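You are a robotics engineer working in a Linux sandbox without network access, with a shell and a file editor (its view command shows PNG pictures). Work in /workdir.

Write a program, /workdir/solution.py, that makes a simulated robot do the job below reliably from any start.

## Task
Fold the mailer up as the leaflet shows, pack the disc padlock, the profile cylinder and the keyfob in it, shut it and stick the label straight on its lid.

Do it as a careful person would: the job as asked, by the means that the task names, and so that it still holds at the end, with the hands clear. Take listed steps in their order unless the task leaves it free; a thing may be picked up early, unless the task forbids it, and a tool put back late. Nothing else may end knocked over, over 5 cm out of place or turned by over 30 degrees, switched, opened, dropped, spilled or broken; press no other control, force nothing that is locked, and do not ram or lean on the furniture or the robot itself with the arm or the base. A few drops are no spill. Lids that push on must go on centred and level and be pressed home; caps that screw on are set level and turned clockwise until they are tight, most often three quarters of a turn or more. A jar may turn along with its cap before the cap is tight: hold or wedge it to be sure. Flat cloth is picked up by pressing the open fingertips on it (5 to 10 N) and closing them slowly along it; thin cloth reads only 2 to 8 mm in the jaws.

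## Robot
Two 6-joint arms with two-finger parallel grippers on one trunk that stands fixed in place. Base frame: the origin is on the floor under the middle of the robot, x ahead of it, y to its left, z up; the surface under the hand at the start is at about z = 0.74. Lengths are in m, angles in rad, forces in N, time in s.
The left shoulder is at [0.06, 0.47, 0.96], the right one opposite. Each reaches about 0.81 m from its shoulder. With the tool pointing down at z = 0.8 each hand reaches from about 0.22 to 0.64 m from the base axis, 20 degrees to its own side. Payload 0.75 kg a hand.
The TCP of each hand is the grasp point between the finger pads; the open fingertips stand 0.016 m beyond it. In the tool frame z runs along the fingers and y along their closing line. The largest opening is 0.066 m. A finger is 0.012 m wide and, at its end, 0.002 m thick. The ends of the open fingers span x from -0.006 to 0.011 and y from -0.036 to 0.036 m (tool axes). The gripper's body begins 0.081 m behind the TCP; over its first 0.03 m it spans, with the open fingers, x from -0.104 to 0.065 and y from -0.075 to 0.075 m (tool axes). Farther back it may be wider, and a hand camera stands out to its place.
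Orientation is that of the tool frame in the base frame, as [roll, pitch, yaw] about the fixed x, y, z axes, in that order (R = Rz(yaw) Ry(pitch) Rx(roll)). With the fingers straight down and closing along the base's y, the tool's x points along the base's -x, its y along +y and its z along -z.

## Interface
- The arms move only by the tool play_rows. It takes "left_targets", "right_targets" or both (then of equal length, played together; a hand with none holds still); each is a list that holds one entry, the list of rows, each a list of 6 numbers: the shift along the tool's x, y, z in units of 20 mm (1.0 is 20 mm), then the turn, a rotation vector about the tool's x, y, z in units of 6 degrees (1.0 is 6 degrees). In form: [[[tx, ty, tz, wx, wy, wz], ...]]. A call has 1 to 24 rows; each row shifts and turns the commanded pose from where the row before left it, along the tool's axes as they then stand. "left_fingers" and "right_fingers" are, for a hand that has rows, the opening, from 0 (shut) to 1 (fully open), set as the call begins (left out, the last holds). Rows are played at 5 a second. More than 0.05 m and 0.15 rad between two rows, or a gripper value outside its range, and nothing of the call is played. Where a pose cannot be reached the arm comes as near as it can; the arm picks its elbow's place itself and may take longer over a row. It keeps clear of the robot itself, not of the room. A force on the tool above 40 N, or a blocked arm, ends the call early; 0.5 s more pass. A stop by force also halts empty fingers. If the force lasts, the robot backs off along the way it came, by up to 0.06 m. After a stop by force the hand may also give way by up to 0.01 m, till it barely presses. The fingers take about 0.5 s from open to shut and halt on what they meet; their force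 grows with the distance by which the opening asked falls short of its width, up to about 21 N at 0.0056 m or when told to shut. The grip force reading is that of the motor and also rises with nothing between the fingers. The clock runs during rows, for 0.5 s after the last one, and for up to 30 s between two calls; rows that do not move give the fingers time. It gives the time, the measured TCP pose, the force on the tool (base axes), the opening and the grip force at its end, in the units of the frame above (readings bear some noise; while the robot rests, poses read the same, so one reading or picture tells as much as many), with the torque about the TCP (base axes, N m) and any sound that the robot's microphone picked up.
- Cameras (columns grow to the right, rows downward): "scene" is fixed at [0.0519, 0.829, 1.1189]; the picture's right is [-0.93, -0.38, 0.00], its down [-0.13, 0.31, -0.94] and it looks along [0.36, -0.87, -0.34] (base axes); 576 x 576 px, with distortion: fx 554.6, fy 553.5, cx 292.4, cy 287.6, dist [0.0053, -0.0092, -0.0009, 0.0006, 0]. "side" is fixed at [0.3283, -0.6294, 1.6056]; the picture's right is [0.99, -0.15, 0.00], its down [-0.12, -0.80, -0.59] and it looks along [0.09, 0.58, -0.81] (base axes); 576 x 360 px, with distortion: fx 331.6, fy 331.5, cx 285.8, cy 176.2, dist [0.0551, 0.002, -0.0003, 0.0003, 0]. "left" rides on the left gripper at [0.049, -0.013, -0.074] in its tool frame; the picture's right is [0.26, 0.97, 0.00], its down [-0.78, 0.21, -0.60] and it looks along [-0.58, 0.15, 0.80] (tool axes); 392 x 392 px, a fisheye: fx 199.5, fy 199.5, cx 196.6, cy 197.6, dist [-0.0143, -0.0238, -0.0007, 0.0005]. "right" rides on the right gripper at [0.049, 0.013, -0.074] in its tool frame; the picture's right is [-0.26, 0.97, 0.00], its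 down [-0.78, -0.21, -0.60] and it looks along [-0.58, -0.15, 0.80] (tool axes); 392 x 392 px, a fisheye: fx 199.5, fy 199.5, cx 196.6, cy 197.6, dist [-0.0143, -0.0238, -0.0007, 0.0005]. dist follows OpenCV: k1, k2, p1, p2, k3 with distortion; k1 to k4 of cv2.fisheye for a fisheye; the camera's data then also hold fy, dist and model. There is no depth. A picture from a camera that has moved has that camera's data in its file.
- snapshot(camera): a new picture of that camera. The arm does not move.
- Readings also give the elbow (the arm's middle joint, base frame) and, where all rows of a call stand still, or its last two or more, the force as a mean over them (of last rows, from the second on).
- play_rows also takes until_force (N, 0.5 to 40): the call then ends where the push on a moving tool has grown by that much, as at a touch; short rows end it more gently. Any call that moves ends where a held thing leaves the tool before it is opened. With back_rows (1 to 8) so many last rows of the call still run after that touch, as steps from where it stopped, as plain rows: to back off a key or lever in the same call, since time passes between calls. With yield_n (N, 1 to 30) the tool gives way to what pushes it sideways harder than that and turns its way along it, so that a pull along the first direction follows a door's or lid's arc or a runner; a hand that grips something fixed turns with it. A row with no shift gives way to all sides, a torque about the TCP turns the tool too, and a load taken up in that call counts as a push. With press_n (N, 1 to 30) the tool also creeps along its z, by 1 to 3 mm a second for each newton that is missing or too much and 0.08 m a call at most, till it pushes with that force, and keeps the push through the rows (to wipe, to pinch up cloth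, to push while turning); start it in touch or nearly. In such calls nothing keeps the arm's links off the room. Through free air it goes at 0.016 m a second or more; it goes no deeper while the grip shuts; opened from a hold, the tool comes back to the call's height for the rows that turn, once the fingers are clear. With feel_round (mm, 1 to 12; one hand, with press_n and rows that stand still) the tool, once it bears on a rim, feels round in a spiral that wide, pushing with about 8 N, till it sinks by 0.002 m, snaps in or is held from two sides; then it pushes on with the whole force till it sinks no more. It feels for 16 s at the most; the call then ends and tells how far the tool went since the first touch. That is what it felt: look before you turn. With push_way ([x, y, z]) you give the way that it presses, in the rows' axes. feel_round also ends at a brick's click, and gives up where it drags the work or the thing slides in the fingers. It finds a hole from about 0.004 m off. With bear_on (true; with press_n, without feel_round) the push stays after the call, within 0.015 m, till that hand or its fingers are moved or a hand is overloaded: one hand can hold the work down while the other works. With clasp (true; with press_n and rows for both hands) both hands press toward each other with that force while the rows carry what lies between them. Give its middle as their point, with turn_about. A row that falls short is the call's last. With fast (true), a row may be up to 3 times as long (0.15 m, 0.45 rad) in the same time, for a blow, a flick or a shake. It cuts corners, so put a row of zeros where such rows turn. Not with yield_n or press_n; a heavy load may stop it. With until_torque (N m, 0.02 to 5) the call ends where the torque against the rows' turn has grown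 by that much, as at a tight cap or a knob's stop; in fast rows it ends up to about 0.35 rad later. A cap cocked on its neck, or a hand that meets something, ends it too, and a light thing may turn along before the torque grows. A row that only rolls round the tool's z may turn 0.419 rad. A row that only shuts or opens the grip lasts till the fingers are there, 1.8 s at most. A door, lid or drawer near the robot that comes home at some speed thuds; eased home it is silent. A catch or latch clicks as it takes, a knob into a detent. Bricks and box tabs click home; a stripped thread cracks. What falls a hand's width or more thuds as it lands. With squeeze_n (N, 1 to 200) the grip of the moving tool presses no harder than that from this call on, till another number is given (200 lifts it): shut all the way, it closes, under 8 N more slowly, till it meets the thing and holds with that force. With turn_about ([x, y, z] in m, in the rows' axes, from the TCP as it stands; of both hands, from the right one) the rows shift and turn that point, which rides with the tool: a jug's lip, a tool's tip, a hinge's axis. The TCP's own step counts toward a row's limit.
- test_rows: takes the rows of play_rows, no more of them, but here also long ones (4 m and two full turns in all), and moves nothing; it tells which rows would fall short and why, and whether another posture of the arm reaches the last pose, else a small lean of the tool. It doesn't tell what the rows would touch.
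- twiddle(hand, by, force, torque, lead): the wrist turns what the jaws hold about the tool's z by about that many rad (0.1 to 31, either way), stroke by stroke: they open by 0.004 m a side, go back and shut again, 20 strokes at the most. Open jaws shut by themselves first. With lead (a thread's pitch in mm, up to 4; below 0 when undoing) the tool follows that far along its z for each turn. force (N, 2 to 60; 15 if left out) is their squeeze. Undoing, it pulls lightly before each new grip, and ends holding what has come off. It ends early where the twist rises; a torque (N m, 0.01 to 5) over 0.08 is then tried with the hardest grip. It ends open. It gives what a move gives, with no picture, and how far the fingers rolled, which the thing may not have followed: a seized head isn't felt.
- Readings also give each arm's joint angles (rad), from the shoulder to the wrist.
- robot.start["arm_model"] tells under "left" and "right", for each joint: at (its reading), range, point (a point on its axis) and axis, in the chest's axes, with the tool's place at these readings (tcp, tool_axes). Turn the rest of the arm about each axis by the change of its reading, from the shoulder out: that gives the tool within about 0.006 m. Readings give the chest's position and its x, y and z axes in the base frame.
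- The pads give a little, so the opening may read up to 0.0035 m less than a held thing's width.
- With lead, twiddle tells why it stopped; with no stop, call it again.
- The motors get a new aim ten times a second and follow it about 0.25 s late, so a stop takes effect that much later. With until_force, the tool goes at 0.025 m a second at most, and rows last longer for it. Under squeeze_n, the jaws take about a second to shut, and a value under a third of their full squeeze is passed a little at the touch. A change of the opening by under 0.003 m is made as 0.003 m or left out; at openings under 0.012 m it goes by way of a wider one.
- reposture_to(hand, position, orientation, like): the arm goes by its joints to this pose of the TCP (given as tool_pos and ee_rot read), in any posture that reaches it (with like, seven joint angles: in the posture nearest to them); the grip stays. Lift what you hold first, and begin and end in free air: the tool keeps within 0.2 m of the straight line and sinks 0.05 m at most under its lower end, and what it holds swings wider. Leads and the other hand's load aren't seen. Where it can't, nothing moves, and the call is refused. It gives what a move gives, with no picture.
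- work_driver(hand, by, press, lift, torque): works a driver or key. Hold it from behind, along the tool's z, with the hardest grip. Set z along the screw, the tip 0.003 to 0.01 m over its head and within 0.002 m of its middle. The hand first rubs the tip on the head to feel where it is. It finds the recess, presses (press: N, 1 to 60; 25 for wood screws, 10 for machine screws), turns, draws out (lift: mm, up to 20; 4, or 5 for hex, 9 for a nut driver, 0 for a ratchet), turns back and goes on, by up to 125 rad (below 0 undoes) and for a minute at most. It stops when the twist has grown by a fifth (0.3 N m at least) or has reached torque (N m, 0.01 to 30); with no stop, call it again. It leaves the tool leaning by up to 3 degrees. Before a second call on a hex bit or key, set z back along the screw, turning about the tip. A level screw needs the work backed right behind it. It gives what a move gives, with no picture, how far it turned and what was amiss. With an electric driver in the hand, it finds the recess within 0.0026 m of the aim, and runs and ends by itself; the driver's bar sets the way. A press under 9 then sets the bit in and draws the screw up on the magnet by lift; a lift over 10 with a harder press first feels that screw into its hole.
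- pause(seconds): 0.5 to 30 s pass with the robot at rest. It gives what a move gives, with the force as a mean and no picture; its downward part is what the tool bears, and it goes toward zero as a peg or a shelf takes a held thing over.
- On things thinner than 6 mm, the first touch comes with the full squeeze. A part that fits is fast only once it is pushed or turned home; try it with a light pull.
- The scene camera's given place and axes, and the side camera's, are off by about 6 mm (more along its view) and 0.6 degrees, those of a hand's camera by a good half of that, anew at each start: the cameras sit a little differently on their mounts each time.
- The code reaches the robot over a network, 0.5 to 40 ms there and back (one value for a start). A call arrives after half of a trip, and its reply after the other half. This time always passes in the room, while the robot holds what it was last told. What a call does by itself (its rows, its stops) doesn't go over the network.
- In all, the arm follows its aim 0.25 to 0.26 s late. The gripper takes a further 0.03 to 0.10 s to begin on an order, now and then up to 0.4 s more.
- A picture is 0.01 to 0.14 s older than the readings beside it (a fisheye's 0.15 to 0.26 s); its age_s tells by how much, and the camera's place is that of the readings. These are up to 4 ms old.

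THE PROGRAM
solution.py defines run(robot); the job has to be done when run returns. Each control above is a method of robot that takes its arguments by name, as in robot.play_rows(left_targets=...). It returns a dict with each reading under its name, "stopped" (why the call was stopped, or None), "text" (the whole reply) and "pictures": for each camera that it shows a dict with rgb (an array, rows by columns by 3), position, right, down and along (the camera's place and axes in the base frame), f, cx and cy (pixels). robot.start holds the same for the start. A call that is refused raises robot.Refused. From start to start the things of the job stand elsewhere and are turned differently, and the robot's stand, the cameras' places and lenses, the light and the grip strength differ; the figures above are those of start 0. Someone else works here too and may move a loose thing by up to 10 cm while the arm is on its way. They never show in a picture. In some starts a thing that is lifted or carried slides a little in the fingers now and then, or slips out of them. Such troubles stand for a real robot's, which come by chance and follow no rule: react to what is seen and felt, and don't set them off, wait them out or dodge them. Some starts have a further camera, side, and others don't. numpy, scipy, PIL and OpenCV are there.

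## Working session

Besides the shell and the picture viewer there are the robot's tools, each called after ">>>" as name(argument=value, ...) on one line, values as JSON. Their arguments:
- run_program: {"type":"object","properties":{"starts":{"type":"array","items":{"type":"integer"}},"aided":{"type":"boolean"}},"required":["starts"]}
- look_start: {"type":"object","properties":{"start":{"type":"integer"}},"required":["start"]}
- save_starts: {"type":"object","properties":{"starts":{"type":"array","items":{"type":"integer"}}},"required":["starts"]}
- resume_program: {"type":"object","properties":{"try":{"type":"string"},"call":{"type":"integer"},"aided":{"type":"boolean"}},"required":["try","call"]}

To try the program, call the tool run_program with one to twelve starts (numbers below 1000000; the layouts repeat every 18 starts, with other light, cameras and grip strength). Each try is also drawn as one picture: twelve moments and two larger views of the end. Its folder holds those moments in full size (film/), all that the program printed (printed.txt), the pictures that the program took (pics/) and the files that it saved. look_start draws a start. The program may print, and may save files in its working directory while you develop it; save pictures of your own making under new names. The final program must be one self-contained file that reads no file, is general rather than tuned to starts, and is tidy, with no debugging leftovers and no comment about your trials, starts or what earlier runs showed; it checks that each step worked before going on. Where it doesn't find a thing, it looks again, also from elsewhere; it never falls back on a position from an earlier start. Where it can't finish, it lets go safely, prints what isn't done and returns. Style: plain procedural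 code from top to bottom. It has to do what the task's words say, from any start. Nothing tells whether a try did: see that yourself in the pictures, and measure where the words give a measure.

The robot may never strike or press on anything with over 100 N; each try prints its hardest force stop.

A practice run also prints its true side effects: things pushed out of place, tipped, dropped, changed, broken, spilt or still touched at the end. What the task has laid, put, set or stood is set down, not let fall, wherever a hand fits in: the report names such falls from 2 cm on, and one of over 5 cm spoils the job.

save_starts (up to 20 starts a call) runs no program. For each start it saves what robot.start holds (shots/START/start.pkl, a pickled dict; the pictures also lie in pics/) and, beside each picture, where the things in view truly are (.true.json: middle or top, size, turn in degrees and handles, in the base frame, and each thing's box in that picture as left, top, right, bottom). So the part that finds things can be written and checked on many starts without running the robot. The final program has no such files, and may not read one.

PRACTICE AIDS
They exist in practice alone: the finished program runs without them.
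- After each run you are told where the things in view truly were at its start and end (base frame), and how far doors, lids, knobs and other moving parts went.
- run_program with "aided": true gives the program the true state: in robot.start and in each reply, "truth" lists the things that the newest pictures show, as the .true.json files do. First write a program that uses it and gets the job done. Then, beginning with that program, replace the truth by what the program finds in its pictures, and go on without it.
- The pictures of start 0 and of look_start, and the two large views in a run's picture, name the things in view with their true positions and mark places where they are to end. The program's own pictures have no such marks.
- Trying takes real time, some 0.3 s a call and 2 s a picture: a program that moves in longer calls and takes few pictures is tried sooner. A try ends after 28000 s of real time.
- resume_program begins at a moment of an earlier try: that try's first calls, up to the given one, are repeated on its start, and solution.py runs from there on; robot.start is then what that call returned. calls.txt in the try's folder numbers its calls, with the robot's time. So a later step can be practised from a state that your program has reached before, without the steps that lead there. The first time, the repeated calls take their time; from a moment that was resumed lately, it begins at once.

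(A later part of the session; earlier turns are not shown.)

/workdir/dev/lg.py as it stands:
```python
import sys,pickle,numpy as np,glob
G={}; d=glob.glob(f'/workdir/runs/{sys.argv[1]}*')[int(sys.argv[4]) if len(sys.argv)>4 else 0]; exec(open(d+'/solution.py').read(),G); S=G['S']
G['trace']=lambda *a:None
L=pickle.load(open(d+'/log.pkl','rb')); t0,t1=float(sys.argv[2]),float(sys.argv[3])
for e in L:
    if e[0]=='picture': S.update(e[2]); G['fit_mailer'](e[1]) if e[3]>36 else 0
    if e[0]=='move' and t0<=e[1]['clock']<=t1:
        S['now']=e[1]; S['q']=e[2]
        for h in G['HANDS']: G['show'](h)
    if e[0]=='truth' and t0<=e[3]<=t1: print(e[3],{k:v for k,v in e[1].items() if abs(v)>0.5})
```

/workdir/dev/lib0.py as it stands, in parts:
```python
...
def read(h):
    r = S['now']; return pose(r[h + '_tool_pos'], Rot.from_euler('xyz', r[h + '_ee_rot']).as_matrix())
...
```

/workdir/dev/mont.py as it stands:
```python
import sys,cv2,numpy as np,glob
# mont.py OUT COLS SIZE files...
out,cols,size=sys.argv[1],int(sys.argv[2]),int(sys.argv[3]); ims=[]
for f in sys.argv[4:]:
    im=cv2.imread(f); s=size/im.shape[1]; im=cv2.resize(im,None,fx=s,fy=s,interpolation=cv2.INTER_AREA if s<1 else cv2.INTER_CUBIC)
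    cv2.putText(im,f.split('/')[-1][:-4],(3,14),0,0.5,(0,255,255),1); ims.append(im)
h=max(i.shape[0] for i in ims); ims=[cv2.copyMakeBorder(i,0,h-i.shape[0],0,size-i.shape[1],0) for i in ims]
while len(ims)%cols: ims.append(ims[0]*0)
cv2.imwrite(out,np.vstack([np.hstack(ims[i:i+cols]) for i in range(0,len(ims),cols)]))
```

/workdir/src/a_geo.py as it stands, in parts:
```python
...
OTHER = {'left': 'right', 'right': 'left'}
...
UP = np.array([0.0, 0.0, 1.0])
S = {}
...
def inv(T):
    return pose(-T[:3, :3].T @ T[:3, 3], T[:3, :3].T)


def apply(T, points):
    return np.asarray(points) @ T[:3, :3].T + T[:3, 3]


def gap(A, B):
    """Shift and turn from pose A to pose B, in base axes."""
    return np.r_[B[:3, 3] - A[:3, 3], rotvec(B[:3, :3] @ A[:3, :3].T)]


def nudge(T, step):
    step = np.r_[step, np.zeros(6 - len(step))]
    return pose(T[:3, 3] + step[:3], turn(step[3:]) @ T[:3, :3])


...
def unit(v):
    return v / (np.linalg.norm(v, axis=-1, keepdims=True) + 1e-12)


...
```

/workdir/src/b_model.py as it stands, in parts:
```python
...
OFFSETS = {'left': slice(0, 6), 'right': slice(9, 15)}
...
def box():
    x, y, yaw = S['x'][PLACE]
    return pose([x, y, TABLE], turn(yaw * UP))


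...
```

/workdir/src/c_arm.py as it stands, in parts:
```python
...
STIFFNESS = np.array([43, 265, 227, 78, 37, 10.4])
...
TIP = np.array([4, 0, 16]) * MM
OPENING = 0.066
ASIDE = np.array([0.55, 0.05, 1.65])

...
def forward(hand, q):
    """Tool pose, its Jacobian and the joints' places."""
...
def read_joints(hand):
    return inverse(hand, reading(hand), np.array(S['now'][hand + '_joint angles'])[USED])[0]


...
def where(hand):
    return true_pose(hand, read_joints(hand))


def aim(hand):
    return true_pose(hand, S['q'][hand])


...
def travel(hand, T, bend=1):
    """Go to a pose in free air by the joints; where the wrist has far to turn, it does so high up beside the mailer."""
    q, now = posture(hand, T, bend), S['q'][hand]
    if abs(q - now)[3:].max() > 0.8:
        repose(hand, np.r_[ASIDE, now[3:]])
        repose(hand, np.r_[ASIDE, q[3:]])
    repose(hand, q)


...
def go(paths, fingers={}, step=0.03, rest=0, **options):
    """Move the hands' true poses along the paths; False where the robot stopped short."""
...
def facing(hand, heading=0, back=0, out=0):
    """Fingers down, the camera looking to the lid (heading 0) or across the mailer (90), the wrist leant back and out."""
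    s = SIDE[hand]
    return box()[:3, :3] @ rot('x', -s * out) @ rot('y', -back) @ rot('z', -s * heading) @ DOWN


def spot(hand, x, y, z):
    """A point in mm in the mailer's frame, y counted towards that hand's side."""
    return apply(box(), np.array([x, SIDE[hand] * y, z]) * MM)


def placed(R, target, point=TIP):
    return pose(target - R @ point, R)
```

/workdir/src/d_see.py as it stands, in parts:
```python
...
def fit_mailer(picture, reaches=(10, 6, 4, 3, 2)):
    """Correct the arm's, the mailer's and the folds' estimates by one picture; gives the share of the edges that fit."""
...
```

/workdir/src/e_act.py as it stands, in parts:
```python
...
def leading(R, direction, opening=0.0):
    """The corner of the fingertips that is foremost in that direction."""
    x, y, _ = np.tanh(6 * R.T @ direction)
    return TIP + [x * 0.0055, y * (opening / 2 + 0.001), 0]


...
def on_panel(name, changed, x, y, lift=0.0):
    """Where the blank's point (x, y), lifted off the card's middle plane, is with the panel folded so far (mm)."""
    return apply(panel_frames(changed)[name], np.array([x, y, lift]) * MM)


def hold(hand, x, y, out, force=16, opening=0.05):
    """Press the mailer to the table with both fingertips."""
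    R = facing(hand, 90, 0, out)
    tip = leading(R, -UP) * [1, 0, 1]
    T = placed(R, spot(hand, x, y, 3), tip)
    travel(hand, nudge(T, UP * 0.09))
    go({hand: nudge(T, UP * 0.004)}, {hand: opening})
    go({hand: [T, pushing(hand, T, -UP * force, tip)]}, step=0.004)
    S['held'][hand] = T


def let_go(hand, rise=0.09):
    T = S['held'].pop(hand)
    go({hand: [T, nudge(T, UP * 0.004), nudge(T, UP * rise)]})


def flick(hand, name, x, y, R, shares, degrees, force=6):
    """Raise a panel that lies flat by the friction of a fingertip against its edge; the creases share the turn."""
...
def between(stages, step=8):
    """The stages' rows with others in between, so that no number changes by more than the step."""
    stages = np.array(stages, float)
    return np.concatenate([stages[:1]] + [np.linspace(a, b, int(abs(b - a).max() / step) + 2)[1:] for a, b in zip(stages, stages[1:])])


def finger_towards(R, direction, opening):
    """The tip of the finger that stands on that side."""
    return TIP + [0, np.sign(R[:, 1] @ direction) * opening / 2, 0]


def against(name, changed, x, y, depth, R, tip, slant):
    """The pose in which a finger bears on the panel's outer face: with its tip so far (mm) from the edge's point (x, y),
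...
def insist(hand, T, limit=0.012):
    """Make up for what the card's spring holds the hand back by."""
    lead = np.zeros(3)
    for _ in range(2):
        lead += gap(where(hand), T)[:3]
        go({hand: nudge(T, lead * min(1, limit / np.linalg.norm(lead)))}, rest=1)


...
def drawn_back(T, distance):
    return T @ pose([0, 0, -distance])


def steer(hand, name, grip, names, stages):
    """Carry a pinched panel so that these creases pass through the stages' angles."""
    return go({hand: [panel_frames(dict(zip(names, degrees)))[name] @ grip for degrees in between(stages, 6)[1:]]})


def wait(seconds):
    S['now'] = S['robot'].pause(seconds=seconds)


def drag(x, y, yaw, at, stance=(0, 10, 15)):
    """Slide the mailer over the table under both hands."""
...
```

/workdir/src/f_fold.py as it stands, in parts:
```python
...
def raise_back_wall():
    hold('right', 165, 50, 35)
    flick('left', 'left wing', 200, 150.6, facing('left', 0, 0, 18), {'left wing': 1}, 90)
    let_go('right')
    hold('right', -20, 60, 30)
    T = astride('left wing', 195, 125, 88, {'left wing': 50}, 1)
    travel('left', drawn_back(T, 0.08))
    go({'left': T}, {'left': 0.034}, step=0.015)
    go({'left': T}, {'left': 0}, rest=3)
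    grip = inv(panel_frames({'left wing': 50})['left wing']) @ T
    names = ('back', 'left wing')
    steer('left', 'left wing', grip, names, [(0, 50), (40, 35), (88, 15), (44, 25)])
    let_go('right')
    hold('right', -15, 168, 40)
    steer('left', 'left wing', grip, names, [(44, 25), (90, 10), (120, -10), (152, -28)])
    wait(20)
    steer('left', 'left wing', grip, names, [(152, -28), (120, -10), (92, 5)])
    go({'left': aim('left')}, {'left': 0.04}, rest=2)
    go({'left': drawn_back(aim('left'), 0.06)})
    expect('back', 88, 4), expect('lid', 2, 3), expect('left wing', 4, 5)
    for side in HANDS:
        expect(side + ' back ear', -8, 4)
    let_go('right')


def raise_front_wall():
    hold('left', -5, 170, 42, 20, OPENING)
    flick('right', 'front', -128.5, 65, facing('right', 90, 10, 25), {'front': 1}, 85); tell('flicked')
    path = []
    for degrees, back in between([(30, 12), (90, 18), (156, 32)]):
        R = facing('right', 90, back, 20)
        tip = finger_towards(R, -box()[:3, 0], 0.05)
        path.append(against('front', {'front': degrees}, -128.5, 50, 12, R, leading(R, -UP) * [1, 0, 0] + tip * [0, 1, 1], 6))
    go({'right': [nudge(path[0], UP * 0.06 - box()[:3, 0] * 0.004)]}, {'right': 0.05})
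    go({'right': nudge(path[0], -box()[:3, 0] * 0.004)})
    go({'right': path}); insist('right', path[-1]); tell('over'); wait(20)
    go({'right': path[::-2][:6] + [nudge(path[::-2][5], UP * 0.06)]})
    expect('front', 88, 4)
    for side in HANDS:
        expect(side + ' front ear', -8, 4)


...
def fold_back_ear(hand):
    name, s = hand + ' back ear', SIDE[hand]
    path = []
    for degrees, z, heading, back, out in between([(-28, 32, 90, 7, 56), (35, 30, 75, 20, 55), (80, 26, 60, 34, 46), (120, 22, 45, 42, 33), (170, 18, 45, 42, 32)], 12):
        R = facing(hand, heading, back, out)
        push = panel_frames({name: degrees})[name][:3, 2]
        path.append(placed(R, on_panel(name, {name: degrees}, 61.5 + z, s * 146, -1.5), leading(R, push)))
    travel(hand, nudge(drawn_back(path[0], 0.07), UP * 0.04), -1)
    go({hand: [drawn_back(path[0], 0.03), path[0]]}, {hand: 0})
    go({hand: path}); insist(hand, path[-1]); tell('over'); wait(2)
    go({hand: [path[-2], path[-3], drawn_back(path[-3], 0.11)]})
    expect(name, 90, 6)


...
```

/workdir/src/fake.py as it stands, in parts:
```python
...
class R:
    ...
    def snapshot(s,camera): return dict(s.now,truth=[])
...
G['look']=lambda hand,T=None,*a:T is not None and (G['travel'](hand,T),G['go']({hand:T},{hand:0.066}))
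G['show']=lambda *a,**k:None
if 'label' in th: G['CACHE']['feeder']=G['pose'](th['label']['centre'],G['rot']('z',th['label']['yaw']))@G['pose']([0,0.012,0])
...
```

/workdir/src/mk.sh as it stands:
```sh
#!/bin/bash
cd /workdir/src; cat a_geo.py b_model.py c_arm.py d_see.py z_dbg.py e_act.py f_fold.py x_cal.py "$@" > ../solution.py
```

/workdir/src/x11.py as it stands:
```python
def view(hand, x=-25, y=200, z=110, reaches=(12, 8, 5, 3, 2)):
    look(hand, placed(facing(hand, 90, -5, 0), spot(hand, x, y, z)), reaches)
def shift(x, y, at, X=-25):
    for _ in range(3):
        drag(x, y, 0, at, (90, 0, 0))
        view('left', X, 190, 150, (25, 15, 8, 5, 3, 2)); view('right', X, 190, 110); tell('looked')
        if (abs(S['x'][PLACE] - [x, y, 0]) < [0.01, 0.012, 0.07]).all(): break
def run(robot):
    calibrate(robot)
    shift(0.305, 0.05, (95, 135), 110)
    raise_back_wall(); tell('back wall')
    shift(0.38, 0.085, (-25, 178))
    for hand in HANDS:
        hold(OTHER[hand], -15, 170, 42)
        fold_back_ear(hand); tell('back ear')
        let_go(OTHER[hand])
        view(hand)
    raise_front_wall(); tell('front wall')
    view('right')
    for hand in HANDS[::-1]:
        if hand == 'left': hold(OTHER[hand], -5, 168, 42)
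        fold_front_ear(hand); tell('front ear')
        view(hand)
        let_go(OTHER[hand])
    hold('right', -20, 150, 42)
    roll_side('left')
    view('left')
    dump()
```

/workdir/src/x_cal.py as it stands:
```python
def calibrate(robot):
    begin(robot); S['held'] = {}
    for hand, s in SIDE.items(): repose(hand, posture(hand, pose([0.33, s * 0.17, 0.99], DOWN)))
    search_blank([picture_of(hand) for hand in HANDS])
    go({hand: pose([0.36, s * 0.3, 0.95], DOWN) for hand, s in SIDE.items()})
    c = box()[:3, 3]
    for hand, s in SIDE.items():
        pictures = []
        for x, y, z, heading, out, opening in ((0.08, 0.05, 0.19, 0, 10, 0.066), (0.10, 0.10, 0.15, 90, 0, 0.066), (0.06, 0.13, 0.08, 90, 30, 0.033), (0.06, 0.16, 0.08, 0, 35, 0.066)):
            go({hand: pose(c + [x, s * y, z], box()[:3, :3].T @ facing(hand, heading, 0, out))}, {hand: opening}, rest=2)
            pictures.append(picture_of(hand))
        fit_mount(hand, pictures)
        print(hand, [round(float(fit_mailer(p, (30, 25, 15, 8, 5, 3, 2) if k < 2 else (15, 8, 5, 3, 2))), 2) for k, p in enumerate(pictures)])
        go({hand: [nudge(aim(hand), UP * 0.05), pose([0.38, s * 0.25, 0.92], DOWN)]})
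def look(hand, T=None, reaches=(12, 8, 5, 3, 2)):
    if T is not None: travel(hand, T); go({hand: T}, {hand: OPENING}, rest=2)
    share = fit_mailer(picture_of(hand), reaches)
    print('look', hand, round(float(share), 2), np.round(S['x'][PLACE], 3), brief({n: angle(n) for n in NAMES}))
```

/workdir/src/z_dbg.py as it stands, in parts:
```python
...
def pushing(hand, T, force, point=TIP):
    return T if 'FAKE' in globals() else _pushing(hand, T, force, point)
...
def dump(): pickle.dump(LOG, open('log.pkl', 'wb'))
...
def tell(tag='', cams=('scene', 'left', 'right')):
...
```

```bash
cd /workdir/src; python3 - <<'E'
s=open('e_act.py').read()
a=s.index("def hold("); b=s.index("def let_go(")
s=s[:a]+'''def press_down(hand, T, tip, force):
    """From a pose just above the card or in touch with it, feel for it and then bear on it."""
    go({hand: [T, pushing(hand, T, -UP * 3, tip)]}, step=0.004)
    T = S['held'][hand] = nudge(T, UP * gap(T, where(hand))[2])
    while not go({hand: pushing(hand, T, -UP * force, tip)}, step=0.004) and force > 6:
        force *= 0.75


def hold(hand, x, y, out, force=15, opening=0.05):
    """Press the mailer to the table with both fingertips."""
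    R = facing(hand, 90, 0, out)
    tip = leading(R, -UP) * [1, 0, 1]
    T = placed(R, spot(hand, x, y, 3), tip)
    travel(hand, nudge(T, UP * 0.09))
    go({hand: nudge(T, UP * 0.008)}, {hand: opening})
    press_down(hand, T, tip, force)


'''+s[b:]
open('e_act.py','w').write(s)
s=open('f_fold.py').read()
s=s.replace("    hold('left', -5, 170, 42, 20, OPENING)\n    flick('right', 'front', -128.5, 65, facing('right', 90, 10, 25), {'front': 1}, 85); tell('flicked')",
"    hold('left', 0, 135, 40)\n    flick('right', 'front', -128.5, 75, facing('right', 90, 10, 28), {'front': 1}, 85); tell('flicked')\n    let_go('left')\n    hold('left', -5, 172, 42, opening=0.06)")
s=s.replace("R = facing('right', 90, back, 20)","R = facing('right', 90, back, 28)").replace("-128.5, 50, 12, R","-128.5, 70, 12, R")
s=s.replace("    go({'right': path}); insist('right', path[-1]); tell('over'); wait(20)","    go({'right': path[:9]}, rest=1); felt('right'); tell('90')\n    go({'right': path[9:]}); insist('right', path[-1]); felt('right'); wait(10); tell('over')")
s=s.replace("(156, 32)","(158, 32)")
s=s.replace("""    names = ('back', 'left wing')
    steer('left', 'left wing', grip, names, [(0, 50), (40, 35), (88, 15), (44, 25)])""","""    names = ('back', 'lid', 'left wing')
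    steer('left', 'left wing', grip, names, [(0, 0, 50), (40, 0, 35), (88, 0, 15), (44, 0, 25)])""")
s=s.replace("[(44, 25), (90, 10), (120, -10), (152, -28)])\n    wait(20)","[(44, 0, 25), (90, 0, 10), (130, -3, -12), (164, -13, -32)])\n    felt('left'); tell('top'); insist('left', aim('left')); felt('left')\n    wait(10); tell('top')")
s=s.replace("[(152, -28), (120, -10), (92, 5)]","[(164, -13, -32), (130, -3, -12), (92, 0, 5)]")
s=s.replace("(170, 18, 45, 42, 32)","(163, 18, 45, 42, 32)").replace("tell('over'); wait(2)","wait(2)")
open('f_fold.py','w').write(s)
s=open('z_dbg.py').read()
s+='''

def felt(hand):
    q = read_joints(hand); J = forward(hand, q + S['x'][OFFSETS[hand]])[1]
    w = np.linalg.solve(J.T, STIFFNESS * (S['q'][hand] - q)); w[3:] -= np.cross(where(hand)[:3, :3] @ TIP, w[:3])
    print('   felt', hand[0], np.round(apply(inv(box()) @ where(hand), TIP) * 1000), np.round(w[:3], 1), np.round(w[3:], 2), S['now'][hand + '_ft_force'])
'''
open('z_dbg.py','w').write(s)
s=open('x11.py').read()
s=s.replace("        let_go(OTHER[hand])\n        view(hand)\n","        let_go(OTHER[hand])\n").replace("tell('looked')\n","\n").replace("    view('right')\n    for","    view('right')\n    if S['share'] < 0.4: return dump()\n    for")
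s=s.replace("        view(hand)\n","")
open('x11.py','w').write(s)
s=open('x_cal.py').read()
s=s.replace("share = fit_mailer(","share = S['share'] = fit_mailer(").replace("        print(hand, [round","        ([round")
open('x_cal.py','w').write(s)
E
sed -i "s/^G\['show'\]/S['share']=1; G['felt']=lambda *a:None\nG['show']/" fake.py
./mk.sh x11.py; python3 fake.py 12 | grep -v '^--' | tr '\n' '|' | sed 's/  */ /g'
```

```text
 64.3 CLOSE feeder right 8 [ -15. -164. 15.]| 89.4 CLOSE feeder right 8 [ -15. -164. 11.]| 89.4 REPOSE tuck left 12 [ 34. 158. 137.]| 89.4 REPOSE left wing left 9 [ 14. 163. 121.]| 93.9 CLOSE left wing left 6 [-20. 181. 3.]| 112.5 REPOSE tuck left 11 [103. 67. 263.]| 117.1 CLOSE feeder right 6 [ 81. -173. 74.]| 128.4 REPOSE left wing left 12 [ -4. 141. 96.]| 129.5 CLOSE left wing left 6 [ 0. 131. 69.]| 131.5 REPOSE tuck right 12 [ 47. -72. 210.]| 140.8 CLOSE left wing left 6 [ -0. 131. 68.]| 140.8 CLOSE other left 6 [ -0. 131. 97.]| 140.8 REPOSE other left 6 [ -0. 131. 97.]| 140.8 REPOSE left wing left 6 [ -0. 131. 97.]| 165.0 REPOSE tuck right 11 [ -9. -75. 109.]| 165.0 REPOSE lid right 13 [ -9. -101. 108.]| 179.3 REPOSE left wing left 13 [ 10. 153. 116.]| 192.9 REPOSE left wing left 13 [-39. 111. 91.]| 192.9 REPOSE tuck left 5 [-32. 124. 92.]| 192.9 REPOSE lid left 8 [-27. 137. 93.]| 208.7 CLOSE front left 7 [-37. 81. 30.]| 208.7 CLOSE left front ear left 7 [-37. 81. 30.]|0.0|calls 188 time 215.5|solution.py:793: RuntimeWarning: divide by zero encountered in scalar divide
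  go({hand: nudge(T, lead * min(1, limit / np.linalg.norm(lead)))}, rest=1)
```

```bash
cd /workdir/src; python3 - <<'E'
s=open('c_arm.py').read()
s=s.replace("ASIDE = np.array([0.55, 0.05, 1.65])","ASIDE = np.array([0.3, 0.0, 1.7])")
s=s.replace("    if abs(q - now)[3:].max() > 0.8:","    if abs(q - now)[3:].max() > 0.5:")
open('c_arm.py','w').write(s)
s=open('e_act.py').read()
s=s.replace("    travel(hand, nudge(T, UP * 0.09))\n    go({hand: nudge(T, UP * 0.008)}","    travel(hand, nudge(drawn_back(T, 0.07), UP * 0.04))\n    go({hand: nudge(T, UP * 0.008)}")
s=s.replace("def let_go(hand, rise=0.09):","def let_go(hand):").replace("nudge(T, UP * rise)]","nudge(drawn_back(T, 0.07), UP * 0.04)]")
s=s.replace("lead * min(1, limit / np.linalg.norm(lead))","unit(lead) * min(limit, np.linalg.norm(lead))")
open('e_act.py','w').write(s)
E
./mk.sh x11.py; python3 fake.py 12 | grep -v '^--' | tr '\n' '|' | sed 's/  */ /g'
```

```text
 65.3 CLOSE feeder right 8 [ -15. -164. 15.]| 90.4 CLOSE feeder right 8 [ -15. -164. 11.]| 90.4 REPOSE left wing left 13 [ 24. 177. 122.]| 94.9 CLOSE left wing left 6 [-20. 181. 3.]| 113.9 CLOSE feeder right 0 [ -15. -178. 33.]| 133.5 REPOSE tuck right 0 [ 67. -75. 194.]| 167.4 REPOSE tuck right -1 [ 39. -3. 171.]| 180.1 CLOSE feeder right 2 [ -5. -176. 36.]| 196.1 REPOSE tuck left 7 [-20. 91. 122.]| 211.9 CLOSE front left 7 [-37. 81. 30.]| 211.9 CLOSE left front ear left 7 [-37. 81. 30.]|0.0|calls 194 time 218.7|
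```

>>> run_program(starts=[12], aided=true)

```text
start 12: the program ran to its end; ended at 288 s after 194 calls; force stops 1, the hardest at 48 N; side effects: order box left side is still touched; picture: runs/024_start12/film.png
truly, at the start (base frame, m): mailer middle [0.336, 0.004, 0.741], turned -64.0 degrees; disc padlock middle [0.687, 0.405, 0.749], turned -6.0 degrees; mailer inside top [0.34, 0.006, 0.743], turned -64.0 degrees; profile cylinder middle [0.541, 0.304, 0.748], turned 146.0 degrees; keyfob middle [0.681, 0.216, 0.748], turned 13.0 degrees; label middle [0.5, -0.33, 0.815], turned -95.0 degrees; mailer right outer wall middle [0.396, -0.119, 0.741], turned to 0.0 degrees (shut 90.0, open 0.0); mailer front wall middle [0.251, -0.038, 0.741], turned to 0.0 degrees (shut 90.0, open 0.0); mailer left lid wing middle [0.454, 0.192, 0.741], turned to 0.0 degrees (shut 90.0, open 0.0); mailer back wall middle [0.422, 0.046, 0.741], turned to -0.0 degrees (shut 90.0, open 0.0); mailer right front ear middle [0.308, -0.152, 0.741], turned to -0.0 degrees (shut 90.0, open 0.0); mailer right wall top middle [0.412, -0.152, 0.741], turned to 0.0 degrees (shut 90.0, open 0.0); mailer right back ear middle [0.476, -0.07, 0.741], turned to 0.0 degrees (shut 90.0, open 0.0); mailer left back ear middle [0.364, 0.159, 0.741], turned to 0.0 degrees (shut 90.0, open 0.0); mailer right inner wall middle [0.428, -0.185, 0.741], turned to 0.0 degrees (shut 90.0, open 0.0); mailer left outer wall middle [0.276, 0.127, 0.741], turned to 0.0 degrees (shut 90.0, open 0.0)
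truly, at the end (base frame, m): mailer middle [0.382, 0.088, 0.742], turned -87.0 degrees; disc padlock middle [0.687, 0.405, 0.749], turned -6.0 degrees; mailer inside top [0.386, 0.088, 0.743], turned -87.0 degrees; profile cylinder middle [0.541, 0.304, 0.748], turned 146.0 degrees; keyfob middle [0.681, 0.216, 0.748], turned 13.0 degrees; label middle [0.5, -0.33, 0.815], turned -95.0 degrees; mailer left wall top middle [0.372, 0.262, 0.742], turned to 1.4 degrees (shut 90.0, open 0.0); mailer left outer wall middle [0.374, 0.225, 0.741], turned to -0.1 degrees (shut 90.0, open 0.0); mailer left inner wall middle [0.37, 0.298, 0.742], turned to 0.1 degrees (shut 90.0, open 0.0); mailer left front ear middle [0.281, 0.21, 0.742], turned to 0.2 degrees (shut 90.0, open 0.0); mailer left back ear middle [0.455, 0.217, 0.771], turned to -27.4 degrees (shut 90.0, open 0.0); mailer right inner wall middle [0.395, -0.122, 0.742], turned to 0.1 degrees (shut 90.0, open 0.0); mailer right wall top middle [0.393, -0.085, 0.742], turned to 0.7 degrees (shut 90.0, open 0.0); mailer right lid wing middle [0.471, -0.024, 0.867], turned to 0.1 degrees (shut 90.0, open 0.0); mailer right outer wall middle [0.39, -0.049, 0.742], turned to 0.1 degrees (shut 90.0, open 0.0); mailer left lid wing middle [0.456, 0.21, 0.868], turned to 3.0 degrees (shut 90.0, open 0.0)
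truly, parts that move: mailer right outer wall turns from 90 (shut) to 0 (open) degrees: 0 at the start, -0.1 to 0.4 on the way, 0.1 at the end; mailer front wall turns from 90 (shut) to 0 (open) degrees: 0 at the start, 0 to 0.1 on the way, 0.1 at the end; mailer left lid wing turns from 90 (shut) to 0 (open) degrees: 0 at the start, -25.4 to 90 on the way, 3 at the end; mailer back wall turns from 90 (shut) to 0 (open) degrees: -0 at the start, -0 to 87.8 on the way, 79.2 at the end; mailer right front ear turns from 90 (shut) to 0 (open) degrees: -0 at the start, -0 to 0.4 on the way, 0.4 at the end; mailer right wall top turns from 90 (shut) to 0 (open) degrees: 0 at the start, -0.1 to 0.8 on the way, 0.7 at the end; mailer right back ear turns from 90 (shut) to 0 (open) degrees: 0 at the start, -57.1 to 0 on the way, -27.5 at the end; mailer left back ear turns from 90 (shut) to 0 (open) degrees: 0 at the start, -32.9 to 0 on the way, -27.4 at the end
look left 0.97 [0.315 0.044 0.05 ] 
look right 0.98 [0.316 0.044 0.052] 
look left 0.94 [0.303 0.05  0.014] 
look right 0.98 [0.303 0.05  0.014] 
   felt l [-48. 123.  81.] [ 10.1 -15.8 -39.9] [-5.65  2.4  -1.07] [-1.4, 15.6, 18.7]
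top t129 (-4 2 0 tilt 0) back=139 front=2 LW=-25 RBE=-8
   ! 130.9 stopped in row 2 (left hand): the force on the tool passed its limit at 48 N (the readings are from after the stop); the commanded pose is now the measured one []
   felt l [-48. 119.  73.] [  5.9 -14.1 -45.4] [-6.65  2.07 -0.32] [-7.5, 15.0, 30.9]
top t142 (0 -3 0 tilt 0) back=156 front=2 LW=-23 RBE=-57
back wall t149 (-5 3 2 tilt 0) back=88 LBE=-27 LW=3 RBE=-27
look left 0.85 [0.379 0.086 0.031] back=86 LBE=-18 LW=4 RBE=-10
look right 0.94 [0.379 0.085 0.029] back=86 LBE=-18 LW=3 RBE=-10
back ear t198 (-4 3 0 tilt 0) back=81 LW=3 RBE=-27
back ear t228 (-3 3 0 tilt 0) back=82 LBE=-28
flicked t253 (2 4 1 tilt 0) back=82 lid=4 LBE=-28 LW=3
   felt r [-40.  71.  66.] [11.9 27.6 -0. ] [-5.12  2.71 -0.33] [-6.0, -14.8, 2.5]
90 t264 (3 3 1 tilt 0) back=82 lid=4 LBE=-27 LW=3
   felt r [ 9. 69. 37.] [24.2 58.3 -2.7] [-9.85  4.72 -4.13] [-5.2, -11.7, 1.4]
over t279 (3 3 1 tilt 0) back=82 lid=4 LBE=-27 LW=3
front wall t282 (3 3 1 tilt 0) back=82 lid=4 LBE=-27 LW=3
look right 0.34 [0.38  0.085 0.031] back=86 front=98 LBE=90 LW=3 RBE=90 RFE=-8
```

```bash
cd /workdir; python3 dev/lg.py 024 236 268 | cut -c1-135 | awk '!/^ l t 24[4-9]|^ r t 25[4-9]|^ r t 23|^ l t 26[2-9]/' ; python3 dev/mont.py v/a.png 3 430 $(ls runs/024_start12/pics/*_{scene,left,right}.png | sort | tail -16 | head -9)
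```

```text
 l t 242.2 tip [ -0.9 131.4   6.6] real-aim [ 3.7 -8.6 14.2] [-2.1 -0.9 -0.4] F [-4.3, 1.2, 29.0] w 0.0494
 r t 242.2 tip [-101.6   74.    10.6] real-aim [-0.6  1.7  0.6] [-0.   0.   0.2] F [-5.4, -12.2, 3.5] w 0.0659
 r t 247.4 tip [-91.5  72.9   6.7] real-aim [-58.4  27.1   3.9] [0.6 1.  4.7] F [-16.0, -12.2, 5.1] w 0.0659
 l t 251.8 tip [  1.2 131.9   6.4] real-aim [ 5.6 -8.1 14. ] [-2.  -0.7  0.7] F [-2.8, 0.1, 29.5] w 0.0494
 r t 251.8 tip [-23.5  60.2  58.9] real-aim [0.1 1.1 0.4] [ 0.1  0.1 -0. ] F [-8.5, -15.7, 2.8] w 0.0659
 l t 253.0 tip [  1.2 131.9   6.4] real-aim [ 5.6 -8.1 14. ] [-2.  -0.7  0.7] F [-1.7, -0.2, 28.4] w 0.0494
 r t 253.0 tip [-37.8  76.2 107.2] real-aim [-1.5  3.7  1.9] [ 0.4 -0.1 -0. ] F [7.0, 14.1, -3.6] w 0.0659
253.0 {'left wall top': 0.9, 'left back ear': -27.5, 'left wing': 3.0, 'lid': 4.3, 'back': 81.6, 'tuck': -1.2}
 l t 254.8 tip [  0.9 175.3 101. ] real-aim [ 0.9 -0.4  0.3] [-0.2 -0.1  0.1] F [6.2, -2.7, -5.3] w 0.0496
 l t 257.1 tip [ -7.6 166.1  13.6] real-aim [-2.5 -1.9 -1. ] [ 0.2  0.2 -0.1] F [-5.1, 2.3, 4.5] w 0.0595
 l t 258.4 tip [ -6.4 165.6   6.7] real-aim [-0.6 -4.1  2.8] [-0.6 -0.3 -0.5] F [-3.7, 0.2, 12.2] w 0.0595
 l t 260.0 tip [ -6.2 165.6   6.2] real-aim [  3.  -11.1  13.4] [-2.3 -0.9 -0.6] F [-0.8, 0.9, 31.0] w 0.0595
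 r t 260.0 tip [-37.4  76.8 111.7] real-aim [-1.2  4.3  6.4] [ 0.7 -0.3 -0. ] F [6.8, 13.4, -2.4] w 0.0659
 l t 261.1 tip [ -6.2 165.7   6.2] real-aim [  3.  -11.   13.4] [-2.4 -0.8 -0.5] F [-1.2, -1.2, 30.7] w 0.0597
 r t 261.1 tip [-100.3   72.9   87.5] real-aim [-4.6  0.3 -2. ] [0.  0.3 0.3] F [6.9, 17.1, -3.3] w 0.0499
 r t 262.3 tip [-100.2   72.    26.7] real-aim [-4.5 -0.6 -2.9] [0.  0.2 0.3] F [0.1, 1.4, 3.2] w 0.0499
 r t 264.8 tip [-39.6  70.6  65.8] real-aim [-0.7 -0.6 -0.1] [ 0.  -0.1 -0.1] F [-6.0, -14.8, 2.5] w 0.0499
264.8 {'left wall top': 0.9, 'left back ear': -27.4, 'left wing': 3.0, 'back': 81.6, 'lid': 4.3, 'tuck': -1.2}
 r t 267.3 tip [10.8 71.2 41.6] real-aim [0.4 2.4 4. ] [ 0.8 -0.2  0. ] F [-1.0, -2.1, 3.3] w 0.0499
```

View /workdir/v/a.png

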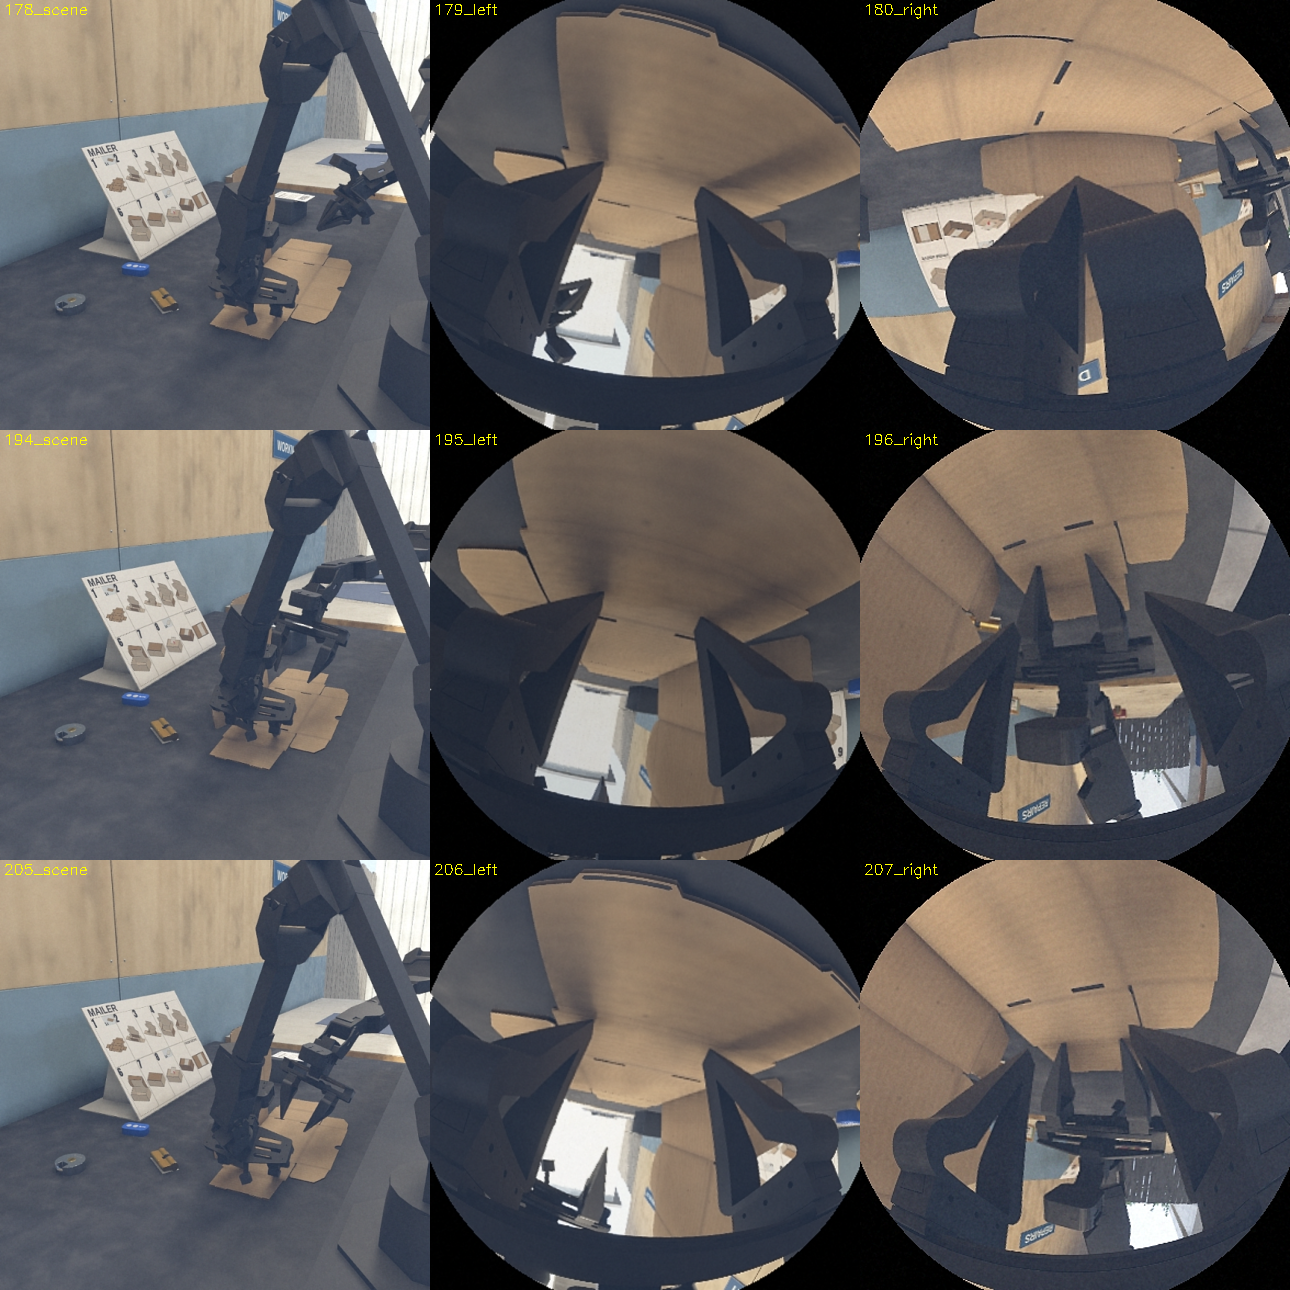

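```bash
cd /workdir/src; cat > x12.py <<'E'
def run(robot):
    calibrate(robot)
    drag(0.305, 0.03, 0, (95, 135), (90, 0, 0))
    look('left', placed(facing('left', 90, -5, 0), spot('left', 110, 190, 150)), (25, 15, 8, 5, 3, 2))
    look('right', placed(facing('right', 90, -5, 0), spot('right', 110, 190, 110)))
    hold('right', 165, 50, 35)
    n = 'left wing'; R = facing('left', 0, 0, 18); Y = box()[:3, 1]
    flick('left', n, 200, 150.6, R, {n: 1}, 80)
    out = []
    def read():
        t = {x['name']: x for x in robot.snapshot(camera='left')['truth']}
        return round(t['mailer left lid wing']['now'])
    def fwd(a, dwell=0):
        now = read(); tip = finger_towards(R, Y, OPENING)
        path = [against(n, {n: d}, 200, 150.6, 14, R, tip, 6) for d, in between([(now - 10,), (a,)])]
        go({'left': [nudge(path[0], UP * 0.04), path[0]] + path}, rest=1)
        if dwell: wait(dwell)
        top = read()
        go({'left': path[::-1] + [nudge(path[0], UP * 0.04)]}); out.append('fwd %d(%d)->%d' % (top, dwell, read()))
    def rev(by):
        now = read(); tip = finger_towards(R, -Y, OPENING)
        path = [placed(R, on_panel(n, {n: d}, 200, 140, 2), tip) for d, in between([(now + 20,), (now - by,)])]
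        go({'left': [nudge(path[0], UP * 0.04), path[0]] + path}, rest=1)
        top = read()
        go({'left': path[::-1] + [nudge(path[0], UP * 0.04)]}); out.append('rev %d->%d' % (top, read()))
    out.append(read())
    fwd(110); fwd(110); fwd(110); wait(20); out.append(read())
    rev(15); fwd(110); rev(30); fwd(110); fwd(110, 30); wait(10); out.append(read()); wait(30); out.append(read())
    fwd(110, 30); wait(30); out.append(read()); fwd(120)
    print(out)
E
./mk.sh x12.py
```

```text
(no output)
```

>>> run_program(starts=[12], aided=true)

```text
start 12: the program ran to its end; ended at 311 s after 113 calls; force stops 4, the hardest at 48 N; side effects: order box lid is still touched; picture: runs/025_start12/film.png
truly, at the start (base frame, m): mailer middle [0.336, 0.004, 0.741], turned -64.0 degrees; disc padlock middle [0.687, 0.405, 0.749], turned -6.0 degrees; mailer inside top [0.34, 0.006, 0.743], turned -64.0 degrees; profile cylinder middle [0.541, 0.304, 0.748], turned 146.0 degrees; keyfob middle [0.681, 0.216, 0.748], turned 13.0 degrees; label middle [0.5, -0.33, 0.815], turned -95.0 degrees; mailer right outer wall middle [0.396, -0.119, 0.741], turned to 0.0 degrees (shut 90.0, open 0.0); mailer front wall middle [0.251, -0.038, 0.741], turned to 0.0 degrees (shut 90.0, open 0.0); mailer left lid wing middle [0.454, 0.192, 0.741], turned to 0.0 degrees (shut 90.0, open 0.0); mailer back wall middle [0.422, 0.046, 0.741], turned to -0.0 degrees (shut 90.0, open 0.0); mailer right front ear middle [0.308, -0.152, 0.741], turned to -0.0 degrees (shut 90.0, open 0.0); mailer right wall top middle [0.412, -0.152, 0.741], turned to 0.0 degrees (shut 90.0, open 0.0); mailer right back ear middle [0.476, -0.07, 0.741], turned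 to 0.0 degrees (shut 90.0, open 0.0); mailer left back ear middle [0.364, 0.159, 0.741], turned to 0.0 degrees (shut 90.0, open 0.0); mailer right inner wall middle [0.428, -0.185, 0.741], turned to 0.0 degrees (shut 90.0, open 0.0); mailer left outer wall middle [0.276, 0.127, 0.741], turned to 0.0 degrees (shut 90.0, open 0.0)
truly, at the end (base frame, m): mailer middle [0.325, 0.023, 0.742], turned -89.0 degrees; disc padlock middle [0.687, 0.405, 0.749], turned -6.0 degrees; mailer inside top [0.329, 0.023, 0.743], turned -89.0 degrees; profile cylinder middle [0.541, 0.304, 0.748], turned 146.0 degrees; keyfob middle [0.681, 0.216, 0.748], turned 13.0 degrees; label middle [0.5, -0.33, 0.815], turned -95.0 degrees; mailer left lid wing middle [0.512, 0.143, 0.743], turned to 3.1 degrees (shut 90.0, open 0.0); mailer lid middle [0.513, 0.026, 0.741], turned to 0.0 degrees (shut 90.0, open 0.0); mailer back wall middle [0.42, 0.025, 0.741], turned to -0.0 degrees (shut 90.0, open 0.0); mailer right lid wing middle [0.516, -0.091, 0.742], turned to 0.1 degrees (shut 90.0, open 0.0); mailer right back ear middle [0.421, -0.103, 0.742], turned to 0.0 degrees (shut 90.0, open 0.0); mailer left back ear middle [0.417, 0.152, 0.742], turned to 0.0 degrees (shut 90.0, open 0.0); mailer tuck flap middle [0.603, 0.028, 0.742], turned to 0.0 degrees (shut 90.0, open 0.0); mailer right outer wall middle [0.327, -0.114, 0.741], turned to -0.0 degrees (shut 90.0, open 0.0); mailer left outer wall middle [0.323, 0.16, 0.742], turned to -0.0 degrees (shut 90.0, open 0.0); mailer left wall top middle [0.322, 0.197, 0.741], turned to 0.0 degrees (shut 90.0, open 0.0)
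truly, parts that move: mailer right outer wall turns from 90 (shut) to 0 (open) degrees: 0 at the start, 0 to 0 on the way, -0 at the end; mailer front wall turns from 90 (shut) to 0 (open) degrees: 0 at the start, 0 to 0 on the way, 0 at the end; mailer left lid wing turns from 90 (shut) to 0 (open) degrees: 0 at the start, 0 to 3.6 on the way, 3.1 at the end; mailer back wall turns from 90 (shut) to 0 (open) degrees: -0 at the start, -0 to -0 on the way, -0 at the end; mailer right front ear turns from 90 (shut) to 0 (open) degrees: -0 at the start, -0 to -0 on the way, 0 at the end; mailer right wall top turns from 90 (shut) to 0 (open) degrees: 0 at the start, 0 to 0 on the way, 0 at the end; mailer right back ear turns from 90 (shut) to 0 (open) degrees: 0 at the start, -0.1 to 0 on the way, 0 at the end; mailer left back ear turns from 90 (shut) to 0 (open) degrees: 0 at the start, 0 to 0 on the way, 0 at the end
look left 0.98 [0.317 0.02  0.056] 
look right 0.97 [0.318 0.021 0.058] 
   ! 98.5 stopped in row 5 (left hand): the force on the tool passed its limit at 40 N (the readings are from after the stop); the commanded pose is now the measured one []
   ! 126.7 stopped in row 11 (left hand): the force on the tool passed its limit at 40 N (the readings are from after the stop); the commanded pose is now the measured one []
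   ! 140.8 stopped in row 12 (left hand): the force on the tool passed its limit at 43 N (the readings are from after the stop); the commanded pose is now the measured one []
   ! 141.9 stopped in row 3 (left hand): the force on the tool passed its limit at 48 N (the readings are from after the stop); the commanded pose is now the measured one []
[4, 'fwd 3(0)->3', 'fwd 3(0)->3', 'fwd 0(0)->3', 3, 'rev 3->3', 'fwd 3(0)->3', 'rev 3->3', 'fwd 3(0)->3', 'fwd 3(30)->3', 3, 3, 'fwd 3(30)->3', 3, 'fwd 3(0)->3']
```

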